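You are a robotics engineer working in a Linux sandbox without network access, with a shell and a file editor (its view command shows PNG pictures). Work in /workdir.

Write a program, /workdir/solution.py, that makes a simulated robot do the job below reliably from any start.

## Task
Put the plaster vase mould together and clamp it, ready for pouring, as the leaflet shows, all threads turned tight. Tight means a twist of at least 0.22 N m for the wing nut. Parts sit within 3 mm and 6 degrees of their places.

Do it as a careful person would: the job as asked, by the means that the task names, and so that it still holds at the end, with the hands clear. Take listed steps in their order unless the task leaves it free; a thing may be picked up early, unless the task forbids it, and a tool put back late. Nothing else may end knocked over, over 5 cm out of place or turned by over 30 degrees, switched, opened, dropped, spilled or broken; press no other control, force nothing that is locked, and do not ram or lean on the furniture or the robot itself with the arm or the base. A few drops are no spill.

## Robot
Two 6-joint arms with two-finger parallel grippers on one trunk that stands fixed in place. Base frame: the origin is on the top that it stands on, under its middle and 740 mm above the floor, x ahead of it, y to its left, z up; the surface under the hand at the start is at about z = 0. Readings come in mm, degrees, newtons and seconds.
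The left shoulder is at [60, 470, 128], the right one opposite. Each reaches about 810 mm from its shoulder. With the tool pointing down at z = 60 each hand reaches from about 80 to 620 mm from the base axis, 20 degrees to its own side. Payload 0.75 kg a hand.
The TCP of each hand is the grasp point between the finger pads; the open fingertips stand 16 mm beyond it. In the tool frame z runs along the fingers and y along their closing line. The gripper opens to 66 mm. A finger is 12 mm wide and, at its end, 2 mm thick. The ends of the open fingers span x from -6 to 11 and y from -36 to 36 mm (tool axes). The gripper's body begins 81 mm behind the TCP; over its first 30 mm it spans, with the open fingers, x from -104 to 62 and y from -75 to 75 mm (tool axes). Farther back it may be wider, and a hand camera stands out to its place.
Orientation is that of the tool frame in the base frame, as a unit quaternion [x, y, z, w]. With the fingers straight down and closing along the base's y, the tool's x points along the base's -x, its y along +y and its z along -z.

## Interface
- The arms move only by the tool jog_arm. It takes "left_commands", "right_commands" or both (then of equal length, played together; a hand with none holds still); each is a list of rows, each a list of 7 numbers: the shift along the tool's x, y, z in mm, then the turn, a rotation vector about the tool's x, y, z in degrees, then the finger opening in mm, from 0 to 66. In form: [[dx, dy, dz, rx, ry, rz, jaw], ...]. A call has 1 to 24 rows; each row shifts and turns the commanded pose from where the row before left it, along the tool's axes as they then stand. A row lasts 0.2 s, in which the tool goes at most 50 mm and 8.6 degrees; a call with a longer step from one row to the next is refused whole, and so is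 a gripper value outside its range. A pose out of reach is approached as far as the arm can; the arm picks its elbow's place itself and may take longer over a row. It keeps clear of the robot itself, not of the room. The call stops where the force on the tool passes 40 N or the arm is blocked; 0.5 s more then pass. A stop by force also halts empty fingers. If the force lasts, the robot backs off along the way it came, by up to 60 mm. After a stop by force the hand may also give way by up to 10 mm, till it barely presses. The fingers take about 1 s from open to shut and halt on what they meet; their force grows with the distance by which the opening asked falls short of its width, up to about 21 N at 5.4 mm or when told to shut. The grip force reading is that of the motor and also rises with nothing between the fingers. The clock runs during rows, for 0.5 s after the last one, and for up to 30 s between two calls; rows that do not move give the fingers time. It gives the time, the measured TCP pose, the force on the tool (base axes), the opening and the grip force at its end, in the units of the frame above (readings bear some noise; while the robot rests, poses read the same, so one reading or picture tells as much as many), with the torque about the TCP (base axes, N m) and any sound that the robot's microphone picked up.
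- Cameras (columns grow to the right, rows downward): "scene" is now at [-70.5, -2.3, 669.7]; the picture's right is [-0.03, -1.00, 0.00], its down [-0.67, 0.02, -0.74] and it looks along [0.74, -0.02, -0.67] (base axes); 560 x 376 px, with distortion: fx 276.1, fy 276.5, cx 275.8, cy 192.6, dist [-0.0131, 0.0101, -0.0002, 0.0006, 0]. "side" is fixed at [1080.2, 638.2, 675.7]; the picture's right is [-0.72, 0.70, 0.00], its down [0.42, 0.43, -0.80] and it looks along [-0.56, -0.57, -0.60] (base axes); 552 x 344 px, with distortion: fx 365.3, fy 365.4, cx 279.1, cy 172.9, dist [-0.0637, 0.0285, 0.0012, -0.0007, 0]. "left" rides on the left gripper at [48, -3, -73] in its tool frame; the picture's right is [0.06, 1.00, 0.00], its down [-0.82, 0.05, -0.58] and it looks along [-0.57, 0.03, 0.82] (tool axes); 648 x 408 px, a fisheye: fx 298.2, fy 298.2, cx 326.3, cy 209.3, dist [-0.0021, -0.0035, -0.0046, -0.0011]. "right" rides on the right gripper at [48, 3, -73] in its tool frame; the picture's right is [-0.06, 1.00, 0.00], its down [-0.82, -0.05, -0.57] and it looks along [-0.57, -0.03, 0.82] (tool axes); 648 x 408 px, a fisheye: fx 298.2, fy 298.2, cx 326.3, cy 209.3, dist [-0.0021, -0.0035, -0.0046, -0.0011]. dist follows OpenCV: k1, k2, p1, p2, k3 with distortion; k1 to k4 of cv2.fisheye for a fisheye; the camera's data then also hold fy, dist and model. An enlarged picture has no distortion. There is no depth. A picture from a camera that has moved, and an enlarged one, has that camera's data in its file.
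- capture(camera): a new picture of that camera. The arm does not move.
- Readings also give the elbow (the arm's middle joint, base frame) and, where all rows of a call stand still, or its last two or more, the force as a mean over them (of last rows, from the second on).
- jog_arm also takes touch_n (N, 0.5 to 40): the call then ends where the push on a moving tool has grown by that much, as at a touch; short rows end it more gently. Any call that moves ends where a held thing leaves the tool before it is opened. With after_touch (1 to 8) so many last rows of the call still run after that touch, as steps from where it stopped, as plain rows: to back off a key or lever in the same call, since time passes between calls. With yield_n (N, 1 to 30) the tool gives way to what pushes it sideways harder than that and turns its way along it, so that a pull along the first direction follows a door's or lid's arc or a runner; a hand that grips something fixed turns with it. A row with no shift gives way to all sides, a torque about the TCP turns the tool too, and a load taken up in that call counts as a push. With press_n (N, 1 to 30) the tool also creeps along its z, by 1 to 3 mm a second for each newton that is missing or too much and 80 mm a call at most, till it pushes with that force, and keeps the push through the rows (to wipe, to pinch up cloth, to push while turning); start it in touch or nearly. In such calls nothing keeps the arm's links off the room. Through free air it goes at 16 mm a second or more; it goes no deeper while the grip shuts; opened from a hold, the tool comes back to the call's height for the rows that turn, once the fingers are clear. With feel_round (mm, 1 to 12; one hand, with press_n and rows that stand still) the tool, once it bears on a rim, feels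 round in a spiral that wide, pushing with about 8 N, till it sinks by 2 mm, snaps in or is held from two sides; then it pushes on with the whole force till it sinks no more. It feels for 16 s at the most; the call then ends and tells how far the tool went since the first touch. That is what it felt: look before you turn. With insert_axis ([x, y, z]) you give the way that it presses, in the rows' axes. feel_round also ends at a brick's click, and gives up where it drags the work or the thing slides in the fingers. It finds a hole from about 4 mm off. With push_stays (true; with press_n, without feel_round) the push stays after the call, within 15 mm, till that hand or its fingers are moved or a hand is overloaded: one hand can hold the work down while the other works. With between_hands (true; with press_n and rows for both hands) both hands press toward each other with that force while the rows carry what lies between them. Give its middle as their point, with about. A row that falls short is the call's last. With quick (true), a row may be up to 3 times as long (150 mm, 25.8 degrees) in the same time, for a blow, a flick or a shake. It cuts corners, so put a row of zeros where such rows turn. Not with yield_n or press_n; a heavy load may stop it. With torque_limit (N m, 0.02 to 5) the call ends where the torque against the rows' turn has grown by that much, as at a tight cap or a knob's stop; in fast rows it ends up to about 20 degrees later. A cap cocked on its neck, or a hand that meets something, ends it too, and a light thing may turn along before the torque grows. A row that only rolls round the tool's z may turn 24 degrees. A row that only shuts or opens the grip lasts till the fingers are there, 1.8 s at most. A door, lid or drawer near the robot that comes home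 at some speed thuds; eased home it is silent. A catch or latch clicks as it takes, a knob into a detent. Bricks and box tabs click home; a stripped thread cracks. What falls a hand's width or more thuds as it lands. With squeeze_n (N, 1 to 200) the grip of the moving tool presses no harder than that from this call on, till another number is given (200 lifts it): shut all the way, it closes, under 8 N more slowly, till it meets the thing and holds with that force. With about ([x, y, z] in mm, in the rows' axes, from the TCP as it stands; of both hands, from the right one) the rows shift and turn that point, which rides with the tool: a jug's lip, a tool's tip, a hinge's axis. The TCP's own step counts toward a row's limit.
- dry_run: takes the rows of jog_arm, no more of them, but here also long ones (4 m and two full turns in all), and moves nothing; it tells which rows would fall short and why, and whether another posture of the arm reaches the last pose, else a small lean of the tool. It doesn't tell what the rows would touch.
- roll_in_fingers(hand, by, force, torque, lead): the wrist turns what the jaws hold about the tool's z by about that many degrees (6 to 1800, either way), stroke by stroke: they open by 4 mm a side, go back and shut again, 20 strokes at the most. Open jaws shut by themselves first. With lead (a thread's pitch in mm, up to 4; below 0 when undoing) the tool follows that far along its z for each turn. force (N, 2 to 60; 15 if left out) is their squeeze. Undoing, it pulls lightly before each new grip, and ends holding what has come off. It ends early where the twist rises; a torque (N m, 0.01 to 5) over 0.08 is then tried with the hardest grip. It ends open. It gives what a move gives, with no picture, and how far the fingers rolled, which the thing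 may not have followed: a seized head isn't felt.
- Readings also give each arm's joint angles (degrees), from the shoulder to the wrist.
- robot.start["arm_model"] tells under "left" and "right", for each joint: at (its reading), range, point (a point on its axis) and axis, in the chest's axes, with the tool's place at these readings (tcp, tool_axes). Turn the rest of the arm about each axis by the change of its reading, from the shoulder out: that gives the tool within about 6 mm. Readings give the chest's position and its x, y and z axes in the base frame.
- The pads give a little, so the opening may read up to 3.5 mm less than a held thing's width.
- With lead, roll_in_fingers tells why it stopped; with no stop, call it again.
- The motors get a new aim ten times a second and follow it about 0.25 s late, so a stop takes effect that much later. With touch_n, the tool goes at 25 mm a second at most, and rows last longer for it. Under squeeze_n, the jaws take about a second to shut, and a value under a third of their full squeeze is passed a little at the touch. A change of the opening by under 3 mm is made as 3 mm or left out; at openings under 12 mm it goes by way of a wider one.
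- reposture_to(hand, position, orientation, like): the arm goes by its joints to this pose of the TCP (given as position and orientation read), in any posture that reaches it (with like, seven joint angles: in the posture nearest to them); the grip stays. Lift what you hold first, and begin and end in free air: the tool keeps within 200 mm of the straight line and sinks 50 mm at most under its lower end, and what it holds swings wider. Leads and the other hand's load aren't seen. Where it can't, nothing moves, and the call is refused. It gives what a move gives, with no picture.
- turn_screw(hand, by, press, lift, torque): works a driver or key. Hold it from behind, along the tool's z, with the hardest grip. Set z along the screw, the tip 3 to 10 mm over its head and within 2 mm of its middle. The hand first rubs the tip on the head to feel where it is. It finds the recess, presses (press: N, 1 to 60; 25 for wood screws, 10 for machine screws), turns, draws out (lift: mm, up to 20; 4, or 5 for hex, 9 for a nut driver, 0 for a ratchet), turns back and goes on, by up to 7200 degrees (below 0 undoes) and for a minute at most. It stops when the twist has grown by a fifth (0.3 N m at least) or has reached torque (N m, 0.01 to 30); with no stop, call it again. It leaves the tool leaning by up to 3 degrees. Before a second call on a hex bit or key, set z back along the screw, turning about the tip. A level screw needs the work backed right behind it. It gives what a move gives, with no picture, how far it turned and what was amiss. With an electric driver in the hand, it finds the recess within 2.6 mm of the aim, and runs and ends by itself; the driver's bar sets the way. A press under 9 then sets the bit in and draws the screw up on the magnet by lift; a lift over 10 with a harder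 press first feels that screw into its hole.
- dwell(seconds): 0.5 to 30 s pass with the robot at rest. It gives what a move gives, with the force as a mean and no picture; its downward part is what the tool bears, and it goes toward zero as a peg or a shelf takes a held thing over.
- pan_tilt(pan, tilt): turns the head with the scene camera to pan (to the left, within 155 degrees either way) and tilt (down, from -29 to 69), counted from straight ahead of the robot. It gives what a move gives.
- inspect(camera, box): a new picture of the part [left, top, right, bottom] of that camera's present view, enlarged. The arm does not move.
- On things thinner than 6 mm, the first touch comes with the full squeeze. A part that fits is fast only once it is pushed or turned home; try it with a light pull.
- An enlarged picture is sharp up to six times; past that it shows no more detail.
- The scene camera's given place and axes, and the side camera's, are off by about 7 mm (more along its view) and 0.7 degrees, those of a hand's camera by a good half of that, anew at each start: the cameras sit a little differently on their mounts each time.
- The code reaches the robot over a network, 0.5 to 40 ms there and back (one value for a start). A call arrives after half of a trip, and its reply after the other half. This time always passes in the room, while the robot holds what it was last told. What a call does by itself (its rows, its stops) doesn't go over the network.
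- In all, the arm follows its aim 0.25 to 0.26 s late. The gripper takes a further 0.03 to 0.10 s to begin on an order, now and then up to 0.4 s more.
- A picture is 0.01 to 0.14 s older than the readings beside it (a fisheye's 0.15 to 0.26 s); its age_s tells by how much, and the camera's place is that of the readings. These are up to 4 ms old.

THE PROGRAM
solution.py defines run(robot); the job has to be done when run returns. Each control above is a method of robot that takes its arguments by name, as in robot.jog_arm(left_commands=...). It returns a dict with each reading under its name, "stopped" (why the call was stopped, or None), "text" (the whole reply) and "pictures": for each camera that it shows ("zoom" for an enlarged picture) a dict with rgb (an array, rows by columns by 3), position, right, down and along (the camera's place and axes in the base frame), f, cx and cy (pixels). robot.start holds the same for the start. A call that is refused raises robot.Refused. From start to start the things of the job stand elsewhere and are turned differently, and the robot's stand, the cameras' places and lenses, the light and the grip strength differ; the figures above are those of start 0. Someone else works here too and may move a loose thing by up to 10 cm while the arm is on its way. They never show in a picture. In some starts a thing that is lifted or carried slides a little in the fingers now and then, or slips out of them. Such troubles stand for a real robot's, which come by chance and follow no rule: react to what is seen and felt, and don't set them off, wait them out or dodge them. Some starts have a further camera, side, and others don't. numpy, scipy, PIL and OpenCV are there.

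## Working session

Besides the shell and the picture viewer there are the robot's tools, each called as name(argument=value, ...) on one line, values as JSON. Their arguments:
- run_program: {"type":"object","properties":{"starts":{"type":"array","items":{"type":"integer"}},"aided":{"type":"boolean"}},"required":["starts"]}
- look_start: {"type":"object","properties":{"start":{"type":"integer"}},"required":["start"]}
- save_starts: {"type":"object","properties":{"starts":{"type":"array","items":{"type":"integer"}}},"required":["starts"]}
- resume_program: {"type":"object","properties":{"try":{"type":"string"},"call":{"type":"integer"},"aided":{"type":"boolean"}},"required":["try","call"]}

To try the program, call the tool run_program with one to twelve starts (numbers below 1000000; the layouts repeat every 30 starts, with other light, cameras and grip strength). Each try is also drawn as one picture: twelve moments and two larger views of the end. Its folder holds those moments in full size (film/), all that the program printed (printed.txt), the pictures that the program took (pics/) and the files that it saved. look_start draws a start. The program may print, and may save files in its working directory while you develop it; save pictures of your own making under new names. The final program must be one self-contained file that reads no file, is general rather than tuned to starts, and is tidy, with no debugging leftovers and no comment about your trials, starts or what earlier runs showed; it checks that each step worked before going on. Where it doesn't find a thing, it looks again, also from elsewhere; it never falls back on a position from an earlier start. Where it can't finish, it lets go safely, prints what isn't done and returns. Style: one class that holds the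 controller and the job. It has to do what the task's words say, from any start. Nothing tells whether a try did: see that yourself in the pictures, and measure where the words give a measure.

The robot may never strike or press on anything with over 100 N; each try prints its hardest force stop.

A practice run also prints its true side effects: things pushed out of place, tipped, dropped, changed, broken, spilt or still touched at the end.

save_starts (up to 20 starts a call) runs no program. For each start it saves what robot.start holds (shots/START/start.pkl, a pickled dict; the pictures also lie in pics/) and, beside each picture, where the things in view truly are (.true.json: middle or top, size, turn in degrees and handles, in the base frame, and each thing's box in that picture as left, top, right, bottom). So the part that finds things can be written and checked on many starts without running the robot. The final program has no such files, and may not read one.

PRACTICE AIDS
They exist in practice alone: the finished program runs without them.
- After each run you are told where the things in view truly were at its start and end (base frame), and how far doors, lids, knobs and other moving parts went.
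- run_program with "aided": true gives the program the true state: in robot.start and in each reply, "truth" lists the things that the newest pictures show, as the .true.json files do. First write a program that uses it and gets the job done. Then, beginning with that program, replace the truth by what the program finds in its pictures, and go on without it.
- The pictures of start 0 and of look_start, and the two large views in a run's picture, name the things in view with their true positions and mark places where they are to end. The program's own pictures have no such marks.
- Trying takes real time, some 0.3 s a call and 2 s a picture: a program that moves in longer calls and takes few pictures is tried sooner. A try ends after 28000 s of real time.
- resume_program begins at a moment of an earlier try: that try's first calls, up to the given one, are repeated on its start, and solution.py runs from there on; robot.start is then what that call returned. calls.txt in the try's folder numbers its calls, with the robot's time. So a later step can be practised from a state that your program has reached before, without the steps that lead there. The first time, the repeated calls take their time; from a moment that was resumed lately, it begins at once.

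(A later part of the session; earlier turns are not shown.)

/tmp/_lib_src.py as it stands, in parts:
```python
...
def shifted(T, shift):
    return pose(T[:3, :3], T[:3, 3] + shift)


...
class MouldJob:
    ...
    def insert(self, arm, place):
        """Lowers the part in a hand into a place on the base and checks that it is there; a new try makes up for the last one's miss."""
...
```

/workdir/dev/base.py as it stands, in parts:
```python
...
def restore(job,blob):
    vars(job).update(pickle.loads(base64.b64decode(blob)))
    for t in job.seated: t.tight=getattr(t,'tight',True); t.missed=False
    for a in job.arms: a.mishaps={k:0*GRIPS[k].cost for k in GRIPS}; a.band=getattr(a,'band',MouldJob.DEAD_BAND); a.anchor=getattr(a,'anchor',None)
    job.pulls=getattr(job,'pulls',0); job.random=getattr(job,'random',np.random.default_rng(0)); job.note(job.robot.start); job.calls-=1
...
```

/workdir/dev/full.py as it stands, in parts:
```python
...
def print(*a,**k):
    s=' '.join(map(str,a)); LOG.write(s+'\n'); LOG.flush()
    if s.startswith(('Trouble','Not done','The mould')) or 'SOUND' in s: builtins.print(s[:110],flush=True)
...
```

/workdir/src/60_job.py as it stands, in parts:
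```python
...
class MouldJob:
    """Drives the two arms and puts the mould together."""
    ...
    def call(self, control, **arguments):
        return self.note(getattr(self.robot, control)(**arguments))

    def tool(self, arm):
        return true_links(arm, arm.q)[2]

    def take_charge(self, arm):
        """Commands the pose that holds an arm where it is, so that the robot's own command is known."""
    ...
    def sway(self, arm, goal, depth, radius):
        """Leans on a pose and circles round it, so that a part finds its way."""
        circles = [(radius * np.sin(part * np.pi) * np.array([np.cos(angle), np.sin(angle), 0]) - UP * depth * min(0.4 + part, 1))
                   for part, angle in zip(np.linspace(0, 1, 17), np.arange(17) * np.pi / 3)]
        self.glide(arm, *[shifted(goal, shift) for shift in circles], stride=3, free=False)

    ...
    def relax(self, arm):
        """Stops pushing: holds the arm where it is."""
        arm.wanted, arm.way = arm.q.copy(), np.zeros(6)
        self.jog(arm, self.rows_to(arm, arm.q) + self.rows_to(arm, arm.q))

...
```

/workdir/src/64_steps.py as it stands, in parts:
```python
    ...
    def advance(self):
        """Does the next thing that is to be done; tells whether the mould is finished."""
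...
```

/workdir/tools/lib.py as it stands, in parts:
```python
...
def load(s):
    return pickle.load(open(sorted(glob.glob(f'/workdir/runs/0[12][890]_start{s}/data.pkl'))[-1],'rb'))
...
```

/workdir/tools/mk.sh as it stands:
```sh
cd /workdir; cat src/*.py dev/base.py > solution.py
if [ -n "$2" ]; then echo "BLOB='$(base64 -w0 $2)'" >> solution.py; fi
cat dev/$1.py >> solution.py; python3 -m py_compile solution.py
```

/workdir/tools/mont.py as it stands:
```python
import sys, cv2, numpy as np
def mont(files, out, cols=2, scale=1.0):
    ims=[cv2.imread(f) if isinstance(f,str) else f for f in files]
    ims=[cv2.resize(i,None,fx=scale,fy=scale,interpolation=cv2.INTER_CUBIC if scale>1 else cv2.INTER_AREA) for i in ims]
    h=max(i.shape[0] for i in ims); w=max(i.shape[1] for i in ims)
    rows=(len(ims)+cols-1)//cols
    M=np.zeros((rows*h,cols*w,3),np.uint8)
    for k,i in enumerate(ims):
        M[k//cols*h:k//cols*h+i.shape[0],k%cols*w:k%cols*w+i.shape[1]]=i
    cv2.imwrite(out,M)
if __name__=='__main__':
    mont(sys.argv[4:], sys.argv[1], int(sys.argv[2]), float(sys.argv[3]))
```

```bash
cd /workdir && grep -n "fit_part yoke" -A40 runs/057_start90/log.txt | head -70 | cut -c1-260; tail -25 runs/057_start90/calls.txt | cut -c1-200 | head -5
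```

```text
167:[624] fit_part yoke
168-   plan yoke left cost 1.0 n1 lean 15/15 s0 w44 at [-0.  0. 19.] from [325. 259.] t0 r0 to [382.  -9. 128.] t0 0.1s
169-   plan yoke left cost 1.0 n1 lean 15/15 s0 w44 at [-0.  0. 19.] from [325. 259.] t0 r0 to [382.  -9. 128.] t0 0.1s
170-   v58 yoke score 0.91 share 0.67 moved [ 1.3 -1.2 -0.7 -0.   0.4 -0.1]
171-   closed 43.0 28.2
172-   v59 yoke score 0.79 share 0.62 moved [-0.  -1.   1.4 -0.1  0.3 -0. ]
173-   plan yoke left cost 0.9 n1 lean 15/15 s0 w44 at [ 1.  0. 18.] from [326. 258.] t1 r0 to [382.  -9. 128.] t0 0.0s
174-   v60 yoke score 0.89 share 0.61 moved [-0.  -0.  -0.  -0.   0.6  0. ]
175-   settle 3 calls, left [ 0.2  0.7 -0.1]
176-   press 27.9 20>22.2 14>21.0 ~14>16.2 8>9.4 1>2.8 ~-6>0.5
177-   v61 yoke score 0.91 share 0.59 moved [ 0.  -0.   0.1 -0.2 -0.1 -0. ]
178-   v61 base score 0.89 share 0.03 moved [-0.3 -0.2  0.3 -0.   0.   0. ]
179-   misfit 0.30 [-0.5 -0.   0.6  0.3 -0.4  0.3]
180-   STOPPED stopped in row 2 (left hand): the force on the tool passed its limit at 210 N (the readings are from after the stop); the commanded pose is now the measured one
181-   SOUND crash
182-   v62 base score 0.50 share 0.03 moved [-0.7 -0.7 -0.  -0.  -0.2  0.1]
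183-Trouble: the mould isn't where it was.
184-CHECKPOINT 8 call 467
185-   v63 mould score 0.32 share 0.42 moved [-1.4 -0.3 -0.   0.  -0.   0.3]
186-   v63 mould score 0.30 share 0.45 moved [ 1.1  2.8  0.  -0.   0.   1.2]
187-   v63 mould score 0.20 share 0.38 moved [ 2.1 -1.   0.   0.  -0.  -0.7]
188-   v63 mould score 0.27 share 0.42 moved [ 1.4  0.4  0.  -0.   0.   0.5]
189-   v63 mould score 0.23 share 0.47 moved [-0.1 -1.  -0.   0.  -0.  -1.1]
190-   v63 mould score 0.27 share 0.39 moved [-1.4 -0.6 -0.  -0.  -0.  -0.1]
191-   v63 mould score 0.22 share 0.43 moved [-0.5  0.3  0.  -0.  -0.   0.3]
192-   v63 yoke score 0.37 share 0.90 moved [-8.2  1.7 -1.8  2.1 -4.8  2.5]
193-   v63 yoke score 0.54 share 1.00 moved [ 40.1  22.2   1.2   5.9   4.6 -88.5]
194-   new yo(311,599,-179/95)
195:[688] fit_part yoke
196-   plan yoke None 0.2s
197-Trouble: no yoke is within reach.
198-CHECKPOINT 9 call 477
199-   v64 mould score 0.33 share 0.51 moved [-1.4 -0.3  0.   0.  -0.   0.3]
200-   v64 mould score 0.28 share 0.46 moved [ 1.3  2.5 -0.  -0.   0.   1.5]
201-   v64 mould score 0.20 share 0.49 moved [-0.4 -0.9 -0.   0.   0.  -0. ]
202-   v64 mould score 0.29 share 0.40 moved [-0.3 -1.1  0.   0.  -0.  -0.9]
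203-   v64 mould score 0.24 share 0.42 moved [-0.2 -0.4  0.  -0.   0.  -0.1]
204-   v64 mould score 0.28 share 0.40 moved [-0.2  0.3  0.  -0.  -0.   1.2]
205-   v64 mould score 0.28 share 0.48 moved [ 1.2 -1.9  0.   0.   0.  -0.4]
206:[688] fit_part yoke
207-   plan yoke None 0.2s
208-Trouble: no yoke is within reach.
209-CHECKPOINT 10 call 485
210-   v65 mould score 0.33 share 0.51 moved [-1.4 -0.3  0.   0.  -0.   0.4]
211-   v65 mould score 0.28 share 0.46 moved [ 0.7  2.1 -0.  -0.   0.   1.7]
212-   v65 mould score 0.25 share 0.50 moved [-0.1  0.2 -0.  -0.   0.  -1. ]
213-   v65 mould score 0.28 share 0.40 moved [-0.8 -0.3 -0.   0.  -0.  -0.9]
214-   v65 mould score 0.26 share 0.42 moved [ 0.1 -0.4  0.   0.   0.  -0.9]
215-   v65 mould score 0.26 share 0.41 moved [-0.2  0.8  0.  -0.  -0.   1.7]
216-   v65 mould score 0.25 share 0.50 moved [-1.7  0.5 -0.  -0.  -0.   0.4]
217:[688] fit_part yoke
218-   plan yoke None 0.4s
219-Trouble: no yoke is within reach.
220-CHECKPOINT 11 call 493
221-   v66 mould score 0.33 share 0.51 moved [-1.4 -0.3  0.   0.  -0.   0.3]
222-   v66 mould score 0.30 share 0.46 moved [ 1.3  2.9  0.  -0.  -0.   1.1]
223-   v66 mould score 0.24 share 0.50 moved [ 0.  -0.1 -0.   0.  -0.  -1. ]
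224-   v66 mould score 0.29 share 0.40 moved [-0.1 -1.5 -0.   0.  -0.  -1.3]
225-   v66 mould score 0.27 share 0.42 moved [ 0.1 -0.5  0.   0.   0.  -1. ]
226-   v66 mould score 0.27 share 0.40 moved [-1.3 -0.4 -0.   0.  -0.   0.8]
227-   v66 mould score 0.27 share 0.48 moved [ 1.1 -1.7  0.   0.   0.  -0.3]
228:[688] fit_part yoke
229-   plan yoke None 0.3s
230-Trouble: no yoke is within reach.
231-CHECKPOINT 12 call 501
232-   v67 mould score 0.32 share 0.51 moved [-1.4 -0.4  0.   0.  -0.   0.4]
233-   v67 mould score 0.29 share 0.46 moved [ 1.1  2.7  0.  -0.   0.   1.3]
234-   v67 mould score 0.25 share 0.50 moved [-0.2  0.1 -0.   0.  -0.  -1.1]
235-   v67 mould score 0.27 share 0.40 moved [-0.  -0.7  0.   0.  -0.  -1.5]
236-   v67 mould score 0.27 share 0.42 moved [-0.1 -0.4  0.   0.   0.  -0.9]
517 697.3 s inspect
518 698.9 s inspect
519 698.9 s inspect
520 698.9 s inspect
521 699.0 s inspect
```

View /workdir/runs/057_start90/film.png

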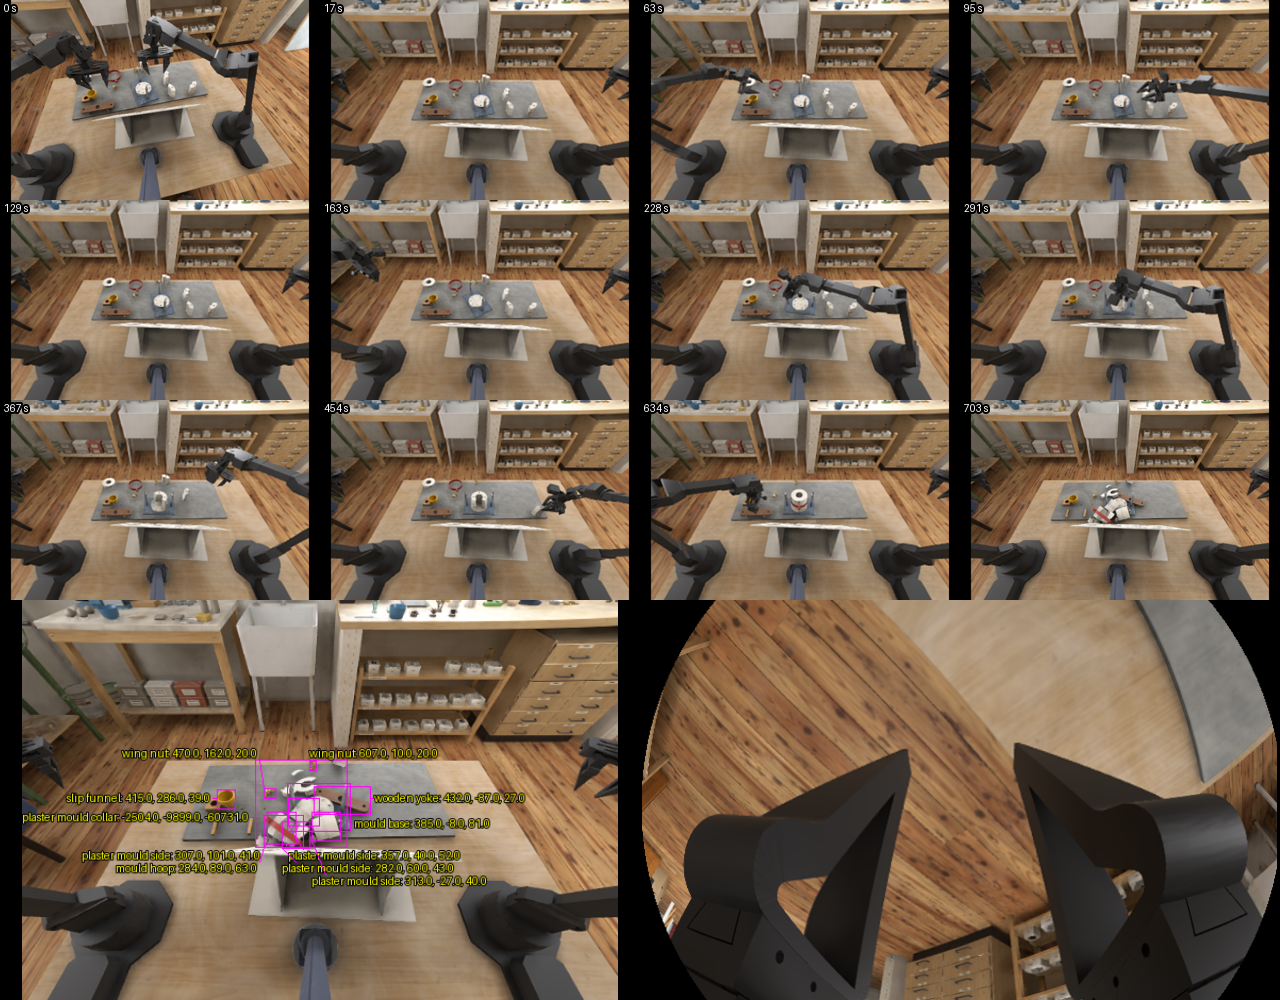

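```bash
cd /workdir && sed -n 440,470p runs/057_start90/calls.txt | cut -c1-300; ls runs/057_start90 | head -20; ls runs/057_start90/film runs/057_start90/pics | head -40; python3 tools/mont.py view/a.png 3 0.6 runs/057_start90/v060.jpg runs/057_start90/v061.jpg runs/057_start90/v062.jpg
```

```text
440 638.6 s jog_arm
441 639.7 s jog_arm
442 640.6 s jog_arm
443 642.0 s jog_arm
444 643.7 s jog_arm
445 644.8 s dwell
446 644.8 s inspect
447 650.5 s jog_arm
448 653.8 s jog_arm
449 654.8 s dwell
450 654.9 s inspect
451 656.1 s jog_arm
452 657.1 s jog_arm
453 658.0 s jog_arm
454 659.3 s jog_arm
455 660.5 s jog_arm
456 664.6 s jog_arm
457 666.0 s jog_arm
458 667.3 s jog_arm
459 671.6 s jog_arm
460 672.7 s dwell
461 672.7 s inspect
462 674.1 s jog_arm
463 674.9 s reposture_to
464 676.6 s jog_arm
465 679.0 s jog_arm
466 680.0 s dwell
467 680.0 s inspect
468 685.8 s jog_arm
469 688.1 s jog_arm
470 688.2 s inspect
calls.txt
cp_1.pkl
cp_10.pkl
cp_11.pkl
cp_12.pkl
cp_13.pkl
cp_14.pkl
cp_15.pkl
cp_16.pkl
cp_2.pkl
cp_3.pkl
cp_4.pkl
cp_5.pkl
cp_6.pkl
cp_7.pkl
cp_8.pkl
cp_9.pkl
film
film.png
log.txt
runs/057_start90/film:
00_0s.png
01_17s.png
02_63s.png
03_95s.png
04_129s.png
05_163s.png
06_228s.png
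07_291s.png
08_367s.png
09_454s.png
10_634s.png
11_703s.png

runs/057_start90/pics:
000_left.json
000_left.png
000_right.json
000_right.png
000_scene.json
000_scene.png
000_side.json
000_side.png
008_scene.json
008_scene.png
009_zoom.json
009_zoom.png
010_zoom.json
010_zoom.png
011_zoom.json
011_zoom.png
012_zoom.json
012_zoom.png
013_zoom.json
013_zoom.png
014_zoom.json
014_zoom.png
015_zoom.json
015_zoom.png
016_zoom.json
```

View /workdir/view/a.png

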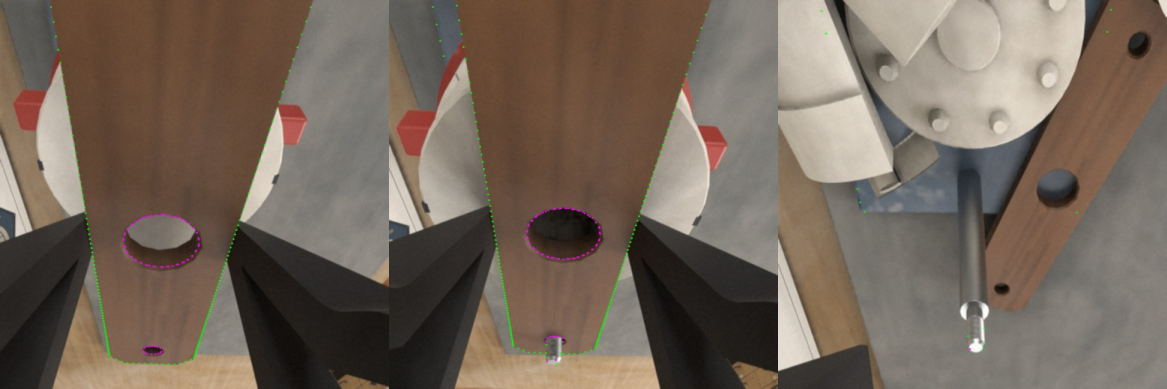

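```bash
cd /workdir && grep -n "fit_part yoke" -A22 runs/053_start47/log.txt | head -40 | cut -c1-220; cat dev/t20.py; python3 - <<'EOF'
import pickle,sys
sys.path.insert(0,'tools')
d=pickle.load(open('runs/057_start90/v061.pkl','rb'))
print({k:(v if k not in('pic','things') else '') for k,v in d.items()})
print({k:v for k,v in d['pic'].items() if k!='rgb'})
EOF
cat runs/057_start90/pics/461_zoom.json | head -50; ls runs/057_start90 | grep -v "^v0\|cp_"
```

```text
174:[652] fit_part yoke
175-   plan yoke left cost 2.2 n1 lean 15/15 s0 w44 at [-35.   0.  19.] from [331. 200.] t0 r0 to [385. -29. 128.] t0 0.1s
176-   plan yoke left cost 2.2 n1 lean 15/15 s0 w44 at [-35.   0.  19.] from [331. 200.] t0 r0 to [385. -29. 128.] t0 0.1s
177-   v62 yoke score 0.91 share 0.85 moved [ 1.  -1.  -0.5  0.1  0.1 -0.1]
178-   closed 43.2 22.2
179-   v63 yoke score 0.76 share 0.77 moved [ 0.2 -0.3  1.1 -0.2  0.7 -0.4]
180-   plan yoke left cost 2.0 n1 lean 16/15 s0 w44 at [-35.   0.  18.] from [332. 199.] t1 r0 to [385. -29. 128.] t0 0.0s
181-   v64 yoke score 0.88 share 0.76 moved [-0.   0.   0.  -0.1  0.2  0. ]
182-   v64 base score 0.96 share 0.03 moved [ 1.3  0.3 -0.2  0.  -0.   0.1]
183-   settle 3 calls, left [ 0.1  0.3 -0.7]
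184-   STOPPED stopped in row 2 (left hand): the force on the tool passed its limit at 326 N (the readings are from after the stop); the commanded pose is now the measured one
185-   SOUND crash, crash, thud
186-Trouble: the left arm was stopped: stopped in row 2 (left hand): the force on the tool passed its limit at 326 N (the readings are from after the stop); the commanded pose is now the measured one.
187-CHECKPOINT 8 call 468
188-   v65 mould score 0.22 share 0.51 moved [ 0.2  0.6  0.   0.  -0.  -0.4]
189-   v65 mould score 0.36 share 0.51 moved [ 0.3  1.  -0.  -0.  -0.   0.8]
190-   v65 mould score 0.33 share 0.51 moved [ 1.8  0.   0.  -0.  -0.  -1.1]
191-   v65 mould score 0.33 share 0.51 moved [ 1.  -0.1  0.   0.   0.  -2.6]
192-   v65 mould score 0.36 share 0.51 moved [-1.3 -0.4  0.  -0.   0.   0.8]
193-   v65 mould score 0.31 share 0.50 moved [-0.6 -0.   0.   0.  -0.   0.1]
194-   v65 mould score 0.32 share 0.51 moved [ 2.  -0.4  0.  -0.   0.  -1.5]
195-   v65 nut score 0.55 share 0.88 moved [ 1.4 -8.1  0.2  5.2 -2.1 -1.5]
196-   v65 yoke score 0.46 share 1.00 moved [  1.5  13.6   0.4  -0.2  -1.4 -88.9]
--
199:[700] fit_part yoke
200-   plan yoke None 0.1s
201-Trouble: no yoke is within reach.
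202-CHECKPOINT 9 call 478
203-   v66 mould score 0.23 share 0.51 moved [-0.4 -0.6 -0.  -0.  -0.   0.4]
204-   v66 mould score 0.34 share 0.51 moved [ 0.4  1.1 -0.  -0.  -0.   0.9]
205-   v66 mould score 0.32 share 0.51 moved [ 1.8  0.4  0.   0.   0.  -1. ]
206-   v66 mould score 0.32 share 0.51 moved [ 1.6  0.1 -0.   0.   0.  -2.6]
207-   v66 mould score 0.35 share 0.51 moved [-0.9 -0.2  0.   0.  -0.   0. ]
208-   v66 mould score 0.32 share 0.50 moved [-0.6 -0.6 -0.   0.  -0.   0.4]
209-   v66 mould score 0.34 share 0.50 moved [-1.3  0.4 -0.   0.  -0.  -0.7]
210:[700] fit_part yoke
211-   plan yoke None 0.2s
212-Trouble: no yoke is within reach.
213-CHECKPOINT 10 call 486
214-   v67 mould score 0.22 share 0.51 moved [ 0.3  0.2  0.   0.   0.  -0.4]
def run(robot):
    job=MouldJob(robot); restore(job,BLOB); arm=job.arms[0]; arm.jaw=0.
    T=job.tool(arm); print('tool',T[:3,3],'force',robot.start['left_wrist_force'])
    job.take_charge(arm); print('tool',job.tool(arm)[:3,3])
    for z in (4,8,12,16):
        job.glide(arm,raised(T,-z),stride=3,free=False); print(z,job.tool(arm)[:3,3]-T[:3,3],job.reply['left_wrist_force'])
    job.press(arm,raised(T,-27.3),6,1.5); print(job.tool(arm)[:3,3]-T[:3,3],job.reply['left_wrist_force'])
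{'pic': '', 'pose': array([[ 9.99601546e-01,  2.41738489e-02,  1.45730439e-02,
         3.80895846e+02],
       [ 2.65517163e-02, -6.30070766e-01, -7.76083653e-01,
         6.36396155e+01],
       [-9.57888000e-03,  7.76161359e-01, -6.30461569e-01,
         2.06052121e+02],
       [ 0.00000000e+00,  0.00000000e+00,  0.00000000e+00,
         1.00000000e+00]]), 'tool': array([[ 2.80425682e-02,  9.99602095e-01, -3.04395109e-03,
         3.82284068e+02],
       [ 9.63622227e-01, -2.78426450e-02, -2.65813828e-01,
        -9.32425413e+00],
       [-2.65792811e-01,  4.52088347e-03, -9.64019576e-01,
         1.46350766e+02],
       [ 0.00000000e+00,  0.00000000e+00,  0.00000000e+00,
         1.00000000e+00]]), 'opening': 43.0, 'things': '', 'truth': None}
{'position': array([384.1,  54.4, 203. ]), 'right': array([0.9999, 0.0083, 0.013 ]), 'down': array([-0.0045, -0.652 ,  0.7582]), 'along': array([ 0.0147, -0.7582, -0.6519]), 'f': 513.2, 'cx': 289.2, 'cy': 428.6, 'age_s': 0.171}
{"position": [363.9, 58.6, 187.5], "right": [0.7161, 0.6978, 0.0178], "down": [0.4296, -0.4606, 0.7767], "along": [0.5502, -0.5486, -0.6296], "f": 294.6, "cx": 387.1, "cy": 408.8, "age_s": 0.183}calls.txt
film
film.png
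log.txt
pics
printed.txt
solution.py
```

```bash
cd /workdir && grep CHECKPOINT runs/057_start90/log.txt | sed -n 7p; cat > dev/t21.py <<'EOF'
def run(robot):
    job=MouldJob(robot); restore(job,BLOB); arm=job.arms[0]; arm.jaw=0.
    def show(tag):
        r=job.call('capture',camera='scene') 
        print(tag,'t',r.get('clock'),'tool',job.tool(arm)[:3,3],'F',job.reply.get('left_wrist_force'),'M',job.reply.get('left_moment'))
        for t in r.get('truth',[]):
            if any(w in t['name'] for w in ('collar','yoke','hoop','base')): print('    ',t['name'],t['centre'],t.get('yaw'),t.get('tilt'))
    s=robot.start; print('start',s['clock'],s['left_wrist_force'],s['left_moment'],s['left_opening'],s['left_grasp_force'])
    show('a')
    for k in range(2):
        r=job.call('dwell',seconds=1); print('dwell',r['left_wrist_force'],r['left_moment'])
    show('b')
    up=job.tool(arm)[:3,:3].T@np.array([0,0,1.])
    for k in range(3):
        r=job.call('jog_arm',left_commands=[[*(up*3.3).tolist(),0,0,0,0],[0]*7]); print('up',r['left_wrist_force'],r['left_moment'],job.tool(arm)[:3,3])
    show('c')
EOF
sh tools/mk.sh t21 runs/057_start90/cp_7.pkl
```

```text
CHECKPOINT 7 call 422
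```

resume_program(try="057_start90", call=461, aided=true)

```text
start 90: the program ran to its end; ended at 679 s after 8 calls; force stops 0; side effects: mould yoke is still touched; picture: runs/058_start90/film.png
truly, at the start (base frame, mm): mould base middle [413.0, -26.0, 81.0], turned -169.0 degrees; plaster mould side middle [348.0, -193.0, 50.0], turned -71.0 degrees; plaster mould side middle [460.0, -187.0, 50.0], turned 72.0 degrees; plaster mould side middle [609.0, -62.0, 50.0], turned -32.0 degrees; plaster mould side middle [342.0, -330.0, 50.0], turned -138.0 degrees; mould hoop middle [585.0, 166.0, 20.0], turned 107.0 degrees; plaster mould collar middle [606.0, 372.0, 21.0], turned 30.0 degrees; wooden yoke middle [331.0, 257.0, 29.0], turned 91.0 degrees; slip funnel middle [416.0, 286.0, 39.0], turned 37.0 degrees; wing nut middle [611.0, 8.0, 21.0], turned -176.0 degrees; wing nut middle [473.0, 158.0, 21.0], turned -59.0 degrees; vase mould leaflet middle [166.0, -44.0, 133.0], turned 87.0 degrees; mould ware board middle [460.0, -11.0, 16.0], turned 91.0 degrees
truly, at the end (base frame, mm): mould base middle [386.0, -8.0, 81.0], turned -92.0 degrees; plaster mould side middle [420.0, -10.0, 78.0], turned -2.0 degrees; plaster mould side middle [387.0, 25.0, 78.0], turned 88.0 degrees; plaster mould side middle [353.0, -8.0, 78.0], turned 178.0 degrees; plaster mould side middle [385.0, -42.0, 78.0], turned -92.0 degrees; mould hoop middle [387.0, -9.0, 80.0], turned 90.0 degrees; plaster mould collar middle [386.0, -9.0, 119.0], turned -2.0 degrees; wooden yoke middle [386.0, -9.0, 138.0], turned -92.0 degrees; slip funnel middle [415.0, 286.0, 39.0], turned 37.0 degrees; wing nut middle [607.0, 10.0, 20.0], turned -175.0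 degrees; wing nut middle [470.0, 162.0, 20.0], turned -59.0 degrees; mould ware board middle [459.0, -9.0, 16.0], turned 91.0 degrees; vase mould leaflet middle [166.0, -44.0, 133.0], turned 87.0 degrees
start 672.7 [-8.6, 13.5, 0.5] [-0.02, -0.02, 0.05] 43.0 27.4
a t None tool [382.5  -9.4 146.4] F None M None
     mould base [386.0, -8.0, 81.0] -92.0 0
     mould hoop [386.0, -10.0, 80.0] 89.0 0
     plaster mould collar [386.0, -9.0, 119.0] -2.0 0
     wooden yoke [386.0, -9.0, 134.0] -92.0 0
dwell [-9.6, 12.9, 2.0] [-0.01, -0.01, 0.01]
dwell [-7.2, 12.3, 1.3] [-0.01, 0.0, 0.05]
b t None tool [382.5  -9.5 146.3] F None M None
     mould base [386.0, -8.0, 81.0] -92.0 0
     mould hoop [386.0, -10.0, 80.0] 89.0 0
     plaster mould collar [386.0, -9.0, 119.0] -2.0 0
     wooden yoke [386.0, -9.0, 134.0] -92.0 0
up [-2.0, 6.5, 3.3] [0.08, 0.16, -0.11] [382.5  -9.5 146.3]
up [-4.4, 8.5, -0.8] [-0.13, 0.02, -0.12] [382.5  -9.5 146.3]
up [-9.4, 13.5, -4.8] [-0.09, -0.03, -0.11] [382.4  -9.6 150.2]
c t None tool [382.4  -9.6 150.2] F None M None
     mould base [386.0, -8.0, 81.0] -92.0 0
     mould hoop [387.0, -9.0, 80.0] 90.0 0
     plaster mould collar [386.0, -9.0, 119.0] -2.0 0
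     wooden yoke [386.0, -9.0, 138.0] -92.0 0
```

```bash
cd /workdir; cat > dev/t22.py <<'EOF'
def run(robot):
    job=MouldJob(robot); restore(job,BLOB)
    for arm in job.arms: job.take_charge(arm)
    c=MouldJob.call
    def call(self,control,**k):
        r=c(self,control,**k)
        if control=='jog_arm' and self.arms[0].load and self.tool(self.arms[0])[2,3]<180 and self.tool(self.arms[0])[2,3]>100:
            rows=np.array(k['left_commands']); print('  call',self.calls,len(rows),'sum',rows.sum(0)[:6],'F',r['left_wrist_force'],'M',r['left_moment'],self.tool(self.arms[0])[:3,3], np.round(rows[0],2).tolist() if len(rows)<3 else '')
        return r
    MouldJob.call=call
    job.advance()
EOF
sh tools/mk.sh t22 runs/057_start90/cp_7.pkl
```

```text
(no output)
```

resume_program(try="057_start90", call=422)

```text
start 90: the program ran to its end; ended at 681 s after 46 calls; force stops 0; side effects: none; picture: runs/059_start90/film.png
truly, at the start (base frame, mm): mould base middle [413.0, -26.0, 81.0], turned -169.0 degrees; plaster mould side middle [348.0, -193.0, 50.0], turned -71.0 degrees; plaster mould side middle [460.0, -187.0, 50.0], turned 72.0 degrees; plaster mould side middle [609.0, -62.0, 50.0], turned -32.0 degrees; plaster mould side middle [342.0, -330.0, 50.0], turned -138.0 degrees; mould hoop middle [585.0, 166.0, 20.0], turned 107.0 degrees; plaster mould collar middle [606.0, 372.0, 21.0], turned 30.0 degrees; wooden yoke middle [331.0, 257.0, 29.0], turned 91.0 degrees; slip funnel middle [416.0, 286.0, 39.0], turned 37.0 degrees; wing nut middle [611.0, 8.0, 21.0], turned -176.0 degrees; wing nut middle [473.0, 158.0, 21.0], turned -59.0 degrees; vase mould leaflet middle [166.0, -44.0, 133.0], turned 87.0 degrees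; mould ware board middle [460.0, -11.0, 16.0], turned 91.0 degrees
truly, at the end (base frame, mm): mould base middle [386.0, -8.0, 81.0], turned -92.0 degrees; plaster mould side middle [419.0, -10.0, 78.0], turned -2.0 degrees; plaster mould side middle [387.0, 25.0, 78.0], turned 88.0 degrees; plaster mould side middle [353.0, -8.0, 78.0], turned 178.0 degrees; plaster mould side middle [385.0, -42.0, 78.0], turned -92.0 degrees; mould hoop middle [386.0, -10.0, 80.0], turned 89.0 degrees; plaster mould collar middle [386.0, -9.0, 119.0], turned -2.0 degrees; wooden yoke middle [386.0, -9.0, 133.0], turned -92.0 degrees; slip funnel middle [415.0, 286.0, 39.0], turned 37.0 degrees; wing nut middle [607.0, 10.0, 20.0], turned -175.0 degrees; wing nut middle [470.0, 162.0, 20.0], turned -59.0 degrees; mould ware board middle [459.0, -9.0, 16.0], turned 91.0 degrees; vase mould leaflet middle [166.0, -44.0, 133.0], turned 87.0 degrees
 left cost 1.0 n1 lean 15/15 s0 w44 at [-0.  0. 19.] from [325. 259.] t0 r0 to [382.  -9. 128.] t0 0.1s
   plan yoke left cost 1.0 n1 lean 15/15 s0 w44 at [-0.  0. 19.] from [325. 259.] t0 r0 to [382.  -9. 128.] t0 0.1s
   v1 yoke score 0.92 share 0.68 moved [ 1.5 -0.8 -0.8  0.   0.  -0.1]
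   closed 43.0 28.2
   v2 yoke score 0.70 share 0.61 moved [-0.3 -1.2  1.9 -0.5  1.5  0.1]
   plan yoke left cost 1.0 n1 lean 15/16 s0 w44 at [ 1.  0. 17.] from [326. 258.] t2 r-0 to [382.  -9. 128.] t0 0.0s
   v3 yoke score 0.88 share 0.61 moved [-0.3 -0.8 -0.8 -0.5  1.4  0.2]
  call 453 2 sum [-1.6 -0.7 -8.9 -1.4 -0.6  0.5] F [3.5, -4.9, -2.2] M [-0.11, 0.01, 0.05] [383.4  -6.7 171.9] [-1.62, -0.67, -8.86, -1.41, -0.62, 0.5, 0.0]
  call 454 2 sum [-1.6 -0.6 -0.8 -0.5 -0.2  0.2] F [12.5, -15.1, 3.6] M [0.11, 0.15, 0.08] [382.5  -8.6 174. ] [-1.62, -0.57, -0.79, -0.51, -0.23, 0.2, 0.0]
  call 455 2 sum [-0.5 -0.1  0.5 -0.2 -0.1 -0.3] F [11.3, -15.0, 2.7] M [0.14, 0.03, -0.09] [382.8  -9.1 174.3] [-0.47, -0.09, 0.5, -0.2, -0.1, -0.26, 0.0]
   settle 3 calls, left [ 0.4  0.2 -0.2]
  call 456 4 sum [ 1.8 -0.3  7.8 -0.1 -0.1 -0.2] F [10.9, -13.6, 3.2] M [0.1, 0.04, -0.02] [382.8  -9.5 167.6] 
  call 457 4 sum [ 1.6 -0.1  6.5 -0.   0.   0.6] F [6.6, -8.0, 3.3] M [0.15, 0.21, 0.06] [382.5  -9.2 167.1] 
  call 458 18 sum [ 2.4  0.1 12.   0.7  0.8 -0.6] F [-10.7, 15.2, -3.5] M [-0.12, -0.14, -0.12] [382.4  -9.  159.7] 
  call 459 4 sum [ 0.3 -0.9 -4.5 -0.7 -0.8  0.7] F [10.5, -14.2, 3.5] M [0.18, 0.05, 0.08] [382.6  -9.2 152.3] 
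  call 460 4 sum [ 1.8 -0.1  7.  -0.   0.   0. ] F [10.2, -12.6, 3.5] M [0.19, 0.05, 0.04] [382.4  -9.  146.4] 
  call 461 18 sum [ 2.8  0.7 15.8  0.6  0.7  0. ] F [-10.3, 15.3, 0.8] M [-0.04, 0.06, 0.16] [382.6  -9.  146.3] 
   press 27.8 20>21.1 13>20.6 ~13>13.3 5>5.8 -2>-0.1 ~-6>-0.2
   v4 yoke score 0.89 share 0.59 moved [ 0.   0.1 -0.1  0.  -0.1  0. ]
   v4 base score 0.82 share 0.03 moved [-0.3 -0.1  0.3 -0.   0.   0.1]
   misfit 0.27 [ 0.  -0.1 -0.2  0.9 -0.3 -0.1]
  call 464 2 sum [ -0.1   1.1 -12.   -0.6  -0.6  -0.3] F [-8.5, 9.9, -4.4] M [-0.13, -0.06, -0.02] [382.7  -9.  149.9] [-0.08, 1.12, -12.01, -0.62, -0.62, -0.34, 0.0]
  call 465 2 sum [0. 0. 0. 0. 0. 0.] F [5.1, -6.9, 2.5] M [0.14, 0.07, -0.05] [384.4  -9.4 149.5] [0.0, 0.0, 0.0, 0.0, 0.0, 0.0, 60.0]
   v5 base score 0.88 share 0.05 moved [-0.3  0.1  0.2 -0.1  0.   0.1]
   v5 yoke score 0.93 share 0.65 moved [ 0.1 -0.  -0.5 -0.2 -0.   0.1]
   misfit 0.23 [-0.   0.1 -0.5  0.  -0.2  0.1]
```

```bash
cd /workdir; cat > dev/t23.py <<'EOF'
def run(robot):
    job=MouldJob(robot); restore(job,BLOB); arm=job.arms[0]; arm.jaw=0.
    job.take_charge(arm); goal=job.tool(arm).copy(); goal[2,3]=146.2
    rng=np.random.default_rng(1); F=[]
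    c=MouldJob.call
    def call(self,control,**k):
        r=c(self,control,**k)
        if r.get('stopped'): print('STOP in',control,len(k.get('left_commands',[])),np.round(k.get('left_commands',[[0]])[:3],2).tolist()); raise SystemExit
        return r
    MouldJob.call=call
    try:
        for k in range(60):
            g=shifted(goal,np.r_[rng.normal(0,.5,2),0])
            job.sway(arm,g,6,1.5); z0=job.tool(arm)[2,3]
            job.call('dwell',seconds=.5); job.relax(arm); F.append('%.1f/%.1f'%(z0,job.tool(arm)[2,3]))
    except SystemExit: pass
    print(len(F),*F)
    r=job.call('capture',camera='scene')
    for t in r.get('truth',[]):
        if any(w in t['name'] for w in ('collar','yoke')): print('    ',t['name'],t['centre'],t.get('yaw'),t.get('tilt'))
EOF
sh tools/mk.sh t23 runs/057_start90/cp_7.pkl
```

```text
(no output)
```

resume_program(try="057_start90", call=461, aided=true)

```text
start 90: the program ran to its end; ended at 956 s after 138 calls; force stops 1, the hardest at 40 N; side effects: mould yoke is still touched; picture: runs/060_start90/film.png
truly, at the start (base frame, mm): mould base middle [413.0, -26.0, 81.0], turned -169.0 degrees; plaster mould side middle [348.0, -193.0, 50.0], turned -71.0 degrees; plaster mould side middle [460.0, -187.0, 50.0], turned 72.0 degrees; plaster mould side middle [609.0, -62.0, 50.0], turned -32.0 degrees; plaster mould side middle [342.0, -330.0, 50.0], turned -138.0 degrees; mould hoop middle [585.0, 166.0, 20.0], turned 107.0 degrees; plaster mould collar middle [606.0, 372.0, 21.0], turned 30.0 degrees; wooden yoke middle [331.0, 257.0, 29.0], turned 91.0 degrees; slip funnel middle [416.0, 286.0, 39.0], turned 37.0 degrees; wing nut middle [611.0, 8.0, 21.0], turned -176.0 degrees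; wing nut middle [473.0, 158.0, 21.0], turned -59.0 degrees; vase mould leaflet middle [166.0, -44.0, 133.0], turned 87.0 degrees; mould ware board middle [460.0, -11.0, 16.0], turned 91.0 degrees
truly, at the end (base frame, mm): mould base middle [386.0, -8.0, 81.0], turned -92.0 degrees; plaster mould side middle [419.0, -10.0, 78.0], turned -2.0 degrees; plaster mould side middle [387.0, 25.0, 78.0], turned 89.0 degrees; plaster mould side middle [352.0, -8.0, 78.0], turned 178.0 degrees; plaster mould side middle [385.0, -42.0, 78.0], turned -92.0 degrees; mould hoop middle [387.0, -9.0, 80.0], turned 84.0 degrees; plaster mould collar middle [386.0, -9.0, 119.0], turned -2.0 degrees; wooden yoke middle [386.0, -7.0, 134.0], turned -91.0 degrees; slip funnel middle [415.0, 287.0, 39.0], turned 37.0 degrees; wing nut middle [607.0, 10.0, 20.0], turned -175.0 degrees; wing nut middle [470.0, 162.0, 20.0], turned -59.0 degrees; mould ware board middle [459.0, -9.0, 16.0], turned 91.0 degrees; vase mould leaflet middle [166.0, -44.0, 133.0], turned 87.0 degrees
   STOPPED stopped in row 14 (left hand): the force on the tool passed its limit at 40 N (the readings are from after the stop); the commanded pose is now the measured one
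STOP in jog_arm 19 [[-0.48, -0.94, 8.57, 0.13, 0.73, -0.4, 0.0], [-0.51, 0.09, 1.46, -0.25, 0.26, -0.25, 0.0], [-1.99, -0.68, -13.37, -0.79, -0.97, 0.14, 0.0]]
45 146.5/146.7 146.3/146.4 146.5/146.7 146.6/146.7 146.5/146.6 146.6/146.7 146.6/148.1 146.6/146.6 146.6/146.6 146.5/146.5 146.4/146.5 146.3/146.4 146.4/146.6 146.4/146.9 146.4/146.5 146.5/147.1 146.4/146.8 146.4/146.4 146.7/146.7 146.6/147.0 146.6/146.6 146.7/146.7 146.7/146.6 146.6/146.6 146.6/146.6 146.6/146.5 146.5/146.5 146.5/146.5 146.5/146.5 146.6/146.8 146.5/146.5 146.5/146.5 146.6/146.7 146.5/146.5 146.5/146.6 146.5/148.0 146.3/147.5 146.4/147.2 146.4/146.9 146.2/146.8 146.5/147.0 146.4/147.4 146.4/148.0 146.5/146.8 146.4/146.9
     plaster mould collar [386.0, -9.0, 119.0] -2.0 0
     wooden yoke [386.0, -7.0, 134.0] -91.0 0
```

```bash
cd /workdir; grep -n "tighten" -A14 runs/057_start110/log.txt | tail -150 | grep -v "roll q" | cut -c1-200 | head -120
```

```text
190:[671] tighten nut
191-   v65 base score 0.86 share 0.11 moved [ 0.7  0.5 -0.8 -0.3  0.2 -0.1]
192-   v65 nut score 0.80 share 0.93 moved [  0.2   0.3  -1.1  -0.3   0.5 -28.5]
193-   on rod, left 6.9
198-   v66 base score 0.84 share 0.17 moved [ 0.4 -0.1  0.3  0.4  0.4  0. ]
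199-   v66 nut score 0.82 share 0.91 moved [  0.3   0.3  -2.    0.2   0.5 -30.3]
200-   on rod, left 4.9
--
251:[988] tighten nut
252-   v82 base score 0.96 share 0.05 moved [-0.   0.3 -0.   0.   0.  -0. ]
253-   v82 nut score 0.80 share 0.92 moved [  0.2   1.4  -0.3  -0.5  -0.8 -23.7]
254-   on rod, left 7.7
259-   v83 base score 0.86 share 0.04 moved [-0.5 -0.8 -2.   0.3  0.1 -0.1]
260-   v83 nut score 0.79 share 0.91 moved [ -0.2   0.5  -2.6  -0.8   0.  -22.1]
261-   on rod, left 5.1
--
294:[1180] tighten nut
295-   v87 base score 0.87 share 0.05 moved [ 0.2 -0.6 -0.4  0.   0.   0.1]
296-   v87 nut score 0.81 share 0.89 moved [ -0.8   0.3  -1.6  -0.2  -0.4 -71.1]
297-   on rod, left 1.1
298-   settle 8 calls, left [ 3.8 -6.1  9.9]
299-Trouble: the fingers don't get round the nut.
300-CHECKPOINT 12 call 787
301-   v88 mould score 0.73 share 0.48 moved [ 0.1 -0.  -0.   0.  -0.  -0. ]
302:[1224] tighten nut
303-   v89 base score 0.80 share 0.08 moved [ 0.1 -0.5 -0.4  0.   0.2  0. ]
304-   v89 nut score 0.82 share 0.87 moved [ -1.8   1.3   0.9  -0.6  -0.5 -90.6]
305-   on rod, left 1.9
307-   settle 8 calls, left [ 3.6 -6.3  9.5]
308-Trouble: the fingers don't get round the nut.
309-CHECKPOINT 13 call 813
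310-   v90 mould score 0.73 share 0.48 moved [ 0.1 -0.  -0.   0.  -0.   0. ]
311:[1268] tighten nut
312-   v91 base score 0.90 share 0.08 moved [ 0.1 -0.2 -0.4  0.1  0.1  0.1]
313-   v91 nut score 0.78 share 0.87 moved [ -1.4   1.1  -0.5  -0.2  -0.6 -89.9]
314-   on rod, left 1.4
315-   settle 8 calls, left [ 2.6 -7.4  9.9]
316-Trouble: the fingers don't get round the nut.
317-CHECKPOINT 14 call 839
318-   v92 mould score 0.71 share 0.48 moved [ 0.2 -0.  -0.   0.  -0.   0.1]
319:[1312] tighten nut
320-   v93 base score 0.82 share 0.06 moved [-0.4 -0.7 -0.3 -0.   0.1  0.4]
321-   v93 nut score 0.83 share 0.88 moved [ -1.5   1.3   0.2  -0.4  -0.4 -89.7]
322-   on rod, left 1.6
323-   settle 8 calls, left [ 6.9 -5.1  9.9]
324-Trouble: the fingers don't get round the nut.
325-CHECKPOINT 15 call 865
326-   v94 mould score 0.72 share 0.48 moved [ 0.2 -0.1 -0.  -0.  -0.   0. ]
327:[1356] tighten nut
328-   v95 base score 0.85 share 0.10 moved [-0.2 -0.5  0.3  0.2 -0.   0.2]
329-   v95 nut score 0.79 share 0.86 moved [ -1.7   1.3  -0.   -0.1  -0.2 -90.2]
330-   on rod, left 1.5
332-   settle 8 calls, left [ -3.1 -10.    9.9]
333-Trouble: the fingers don't get round the nut.
334-CHECKPOINT 16 call 891
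335-   v96 mould score 0.72 share 0.48 moved [ 0.6 -0.4  0.  -0.  -0.   0.1]
336:[1399] tighten nut
337-   v97 base score 0.92 share 0.03 moved [ 0.8 -0.8 -0.3  0.1  0.   0.1]
338-   v97 nut score 0.83 share 0.89 moved [ -1.3   1.2   0.   -0.6  -0.6 -89.7]
339-   on rod, left 1.5
340-   settle 8 calls, left [13.8  0.2  9.2]
341-Trouble: the fingers don't get round the nut.
342-CHECKPOINT 17 call 917
343-   v98 mould score 0.72 share 0.48 moved [ 0.5 -0.5 -0.   0.  -0.   0.1]
344:[1443] tighten nut
345-   v99 base score 0.79 share 0.15 moved [-0.1 -0.7  0.5 -0.1 -0.2  0. ]
346-   v99 nut score 0.76 share 0.84 moved [ -1.2   1.1  -0.9  -0.2  -0.3 -90. ]
347-   on rod, left 0.5
348-   settle 8 calls, left [-10.  -15.2  10.1]
349-Trouble: the fingers don't get round the nut.
350-Trouble: the left arm hasn't got to where it was sent.
351-CHECKPOINT 18 call 947
352-   v100 mould score 0.70 share 0.48 moved [ 0.8 -0.5 -0.  -0.  -0.   0.1]
353:[1492] tighten nut
354-   v101 base score 0.71 share 0.07 moved [ 0.7 -0.9 -0.3  0.1 -0.   0.3]
355-   v101 nut score 0.80 share 0.87 moved [ -1.6   1.1   1.2  -0.4  -0.4 -90.4]
356-   on rod, left 1.7
358-   settle 8 calls, left [ 3.7 -6.8  9.6]
359-Trouble: the fingers don't get round the nut.
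360-Not done: nut, funnel.
```

```bash
cd /workdir && sed -n 236,300p runs/057_start110/log.txt | cut -c1-200; python3 tools/mont.py view/a.png 3 0.6 runs/057_start110/v08[3-7].jpg runs/057_start110/v089.jpg
```

```text
   v76 nut score 0.78 share 0.83 moved [-0.3 -0.1  0.2  0.2  0.1 -0.1]
   plan nut right cost 1.0 n1 lean 0/0 s0 w17 at [ 1.  0. 18.] from [ 325. -392.] t0 r0 to [401. -97. 146.] t0 0.2s
   v77 nut score 0.79 share 0.93 moved [ 3.3  1.2  2.  -2.  -0.5  0.4]
   closed 16.0 23.0
   v78 nut score 0.82 share 0.90 moved [-0.   0.1 -0.5  1.7 -0.9 -1.3]
   plan nut right cost 0.1 n1 lean 2/2 s0 w17 at [ 2.  0. 19.] from [ 328. -391.] t2 r1 to [401. -97. 146.] t0 0.0s
   v79 nut score 0.77 share 0.91 moved [ 0.1  0.   0.   0.1 -0.6  0.3]
   v79 base score 0.83 share 0.18 moved [ 0.2 -0.   0.1 -0.   0.3  0.1]
   settle 7 calls, left [-0.1 -0.1  1. ]
   press 8.0 -0>3.9 ~-0>-0.3 ~-4>-0.5
   v80 nut score 0.76 share 0.90 moved [-0.2 -0.3 -0.4 -2.   0.6  1.1]
   v80 base score 0.82 share 0.18 moved [ 0.2  0.1  0.1 -0.2  0.3  0. ]
   misfit 0.47 [-0.3 -0.6 -0.8  1.5 -0.7  1.5]
   v81 nut score 0.75 share 0.90 moved [ 0.   0.1  0.7 -0.8  0.4  5. ]
   v81 base score 0.95 share 0.05 moved [ 0.2  0.5 -0.   0.   0.  -0.1]
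[988] tighten nut
   v82 base score 0.96 share 0.05 moved [-0.   0.3 -0.   0.   0.  -0. ]
   v82 nut score 0.80 share 0.92 moved [  0.2   1.4  -0.3  -0.5  -0.8 -23.7]
   on rod, left 7.7
   roll q -31 M 0.12 False
   roll q -71 M 0.10 False
   roll q -71 M 0.06 False
   roll q -71 M 0.09 False
   v83 base score 0.86 share 0.04 moved [-0.5 -0.8 -2.   0.3  0.1 -0.1]
   v83 nut score 0.79 share 0.91 moved [ -0.2   0.5  -2.6  -0.8   0.  -22.1]
   on rod, left 5.1
   roll q -100 M 0.11 False
   roll q -72 M 0.11 False
   roll q -72 M 0.08 False
   roll q -72 M 0.07 False
   v84 base score 0.83 share 0.05 moved [-0.5  0.1 -0.4  0.1  0.   0. ]
   v84 nut score 0.80 share 0.91 moved [  0.1   0.4  -2.5  -0.3  -0.5 -82.6]
   on rod, left 2.6
   roll q -107 M 0.06 False
   roll q -72 M 0.06 False
   roll q -71 M 0.05 False
   STOPPED stopped in row 20 (right hand): the torque grew by the amount asked; the commanded pose is now the measured one
   roll q 96 M -0.08 True
   roll q 99 M 0.13 False
   roll q 103 M 0.13 False
   roll q 107 M 0.12 False
   roll q 111 M 0.15 False
   roll q 115 M 0.21 False
   roll q 119 M 0.10 False
   roll q 123 M 0.17 False
   roll q 127 M 0.11 False
   STOPPED stopped in row 4 (right hand): the held thing left the tool; the commanded pose is now the measured one
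   roll q -70 M 0.46 False
   v85 base score 0.00 share 0.07 moved [ 0.  0.  0. -0. -0.  0.]
Trouble: the mould isn't where it was.
CHECKPOINT 11 call 761
   v86 mould score 0.22 share 0.49 moved [ 0.5 -1.   0.   0.  -0.   0.2]
   v86 mould score 0.72 share 0.48 moved [ 2.5 -2.3 -0.   0.  -0.  -0.8]
   v86 mould score 0.72 share 0.48 moved [ 1.  -1.7 -0.   0.  -0.  -0.8]
   v86 mould score 0.34 share 0.48 moved [ 0.4  0.2 -0.   0.   0.  -0.4]
   v86 mould score 0.46 share 0.47 moved [ 1.9 -2.5  0.   0.   0.   0.1]
   v86 mould score 0.32 share 0.49 moved [ 0.   0.3  0.  -0.   0.  -0.3]
   v86 mould score 0.46 share 0.47 moved [ 0.8 -1.6  0.   0.   0.   0.1]
[1180] tighten nut
   v87 base score 0.87 share 0.05 moved [ 0.2 -0.6 -0.4  0.   0.   0.1]
   v87 nut score 0.81 share 0.89 moved [ -0.8   0.3  -1.6  -0.2  -0.4 -71.1]
   on rod, left 1.1
   settle 8 calls, left [ 3.8 -6.1  9.9]
Trouble: the fingers don't get round the nut.
CHECKPOINT 12 call 787
```

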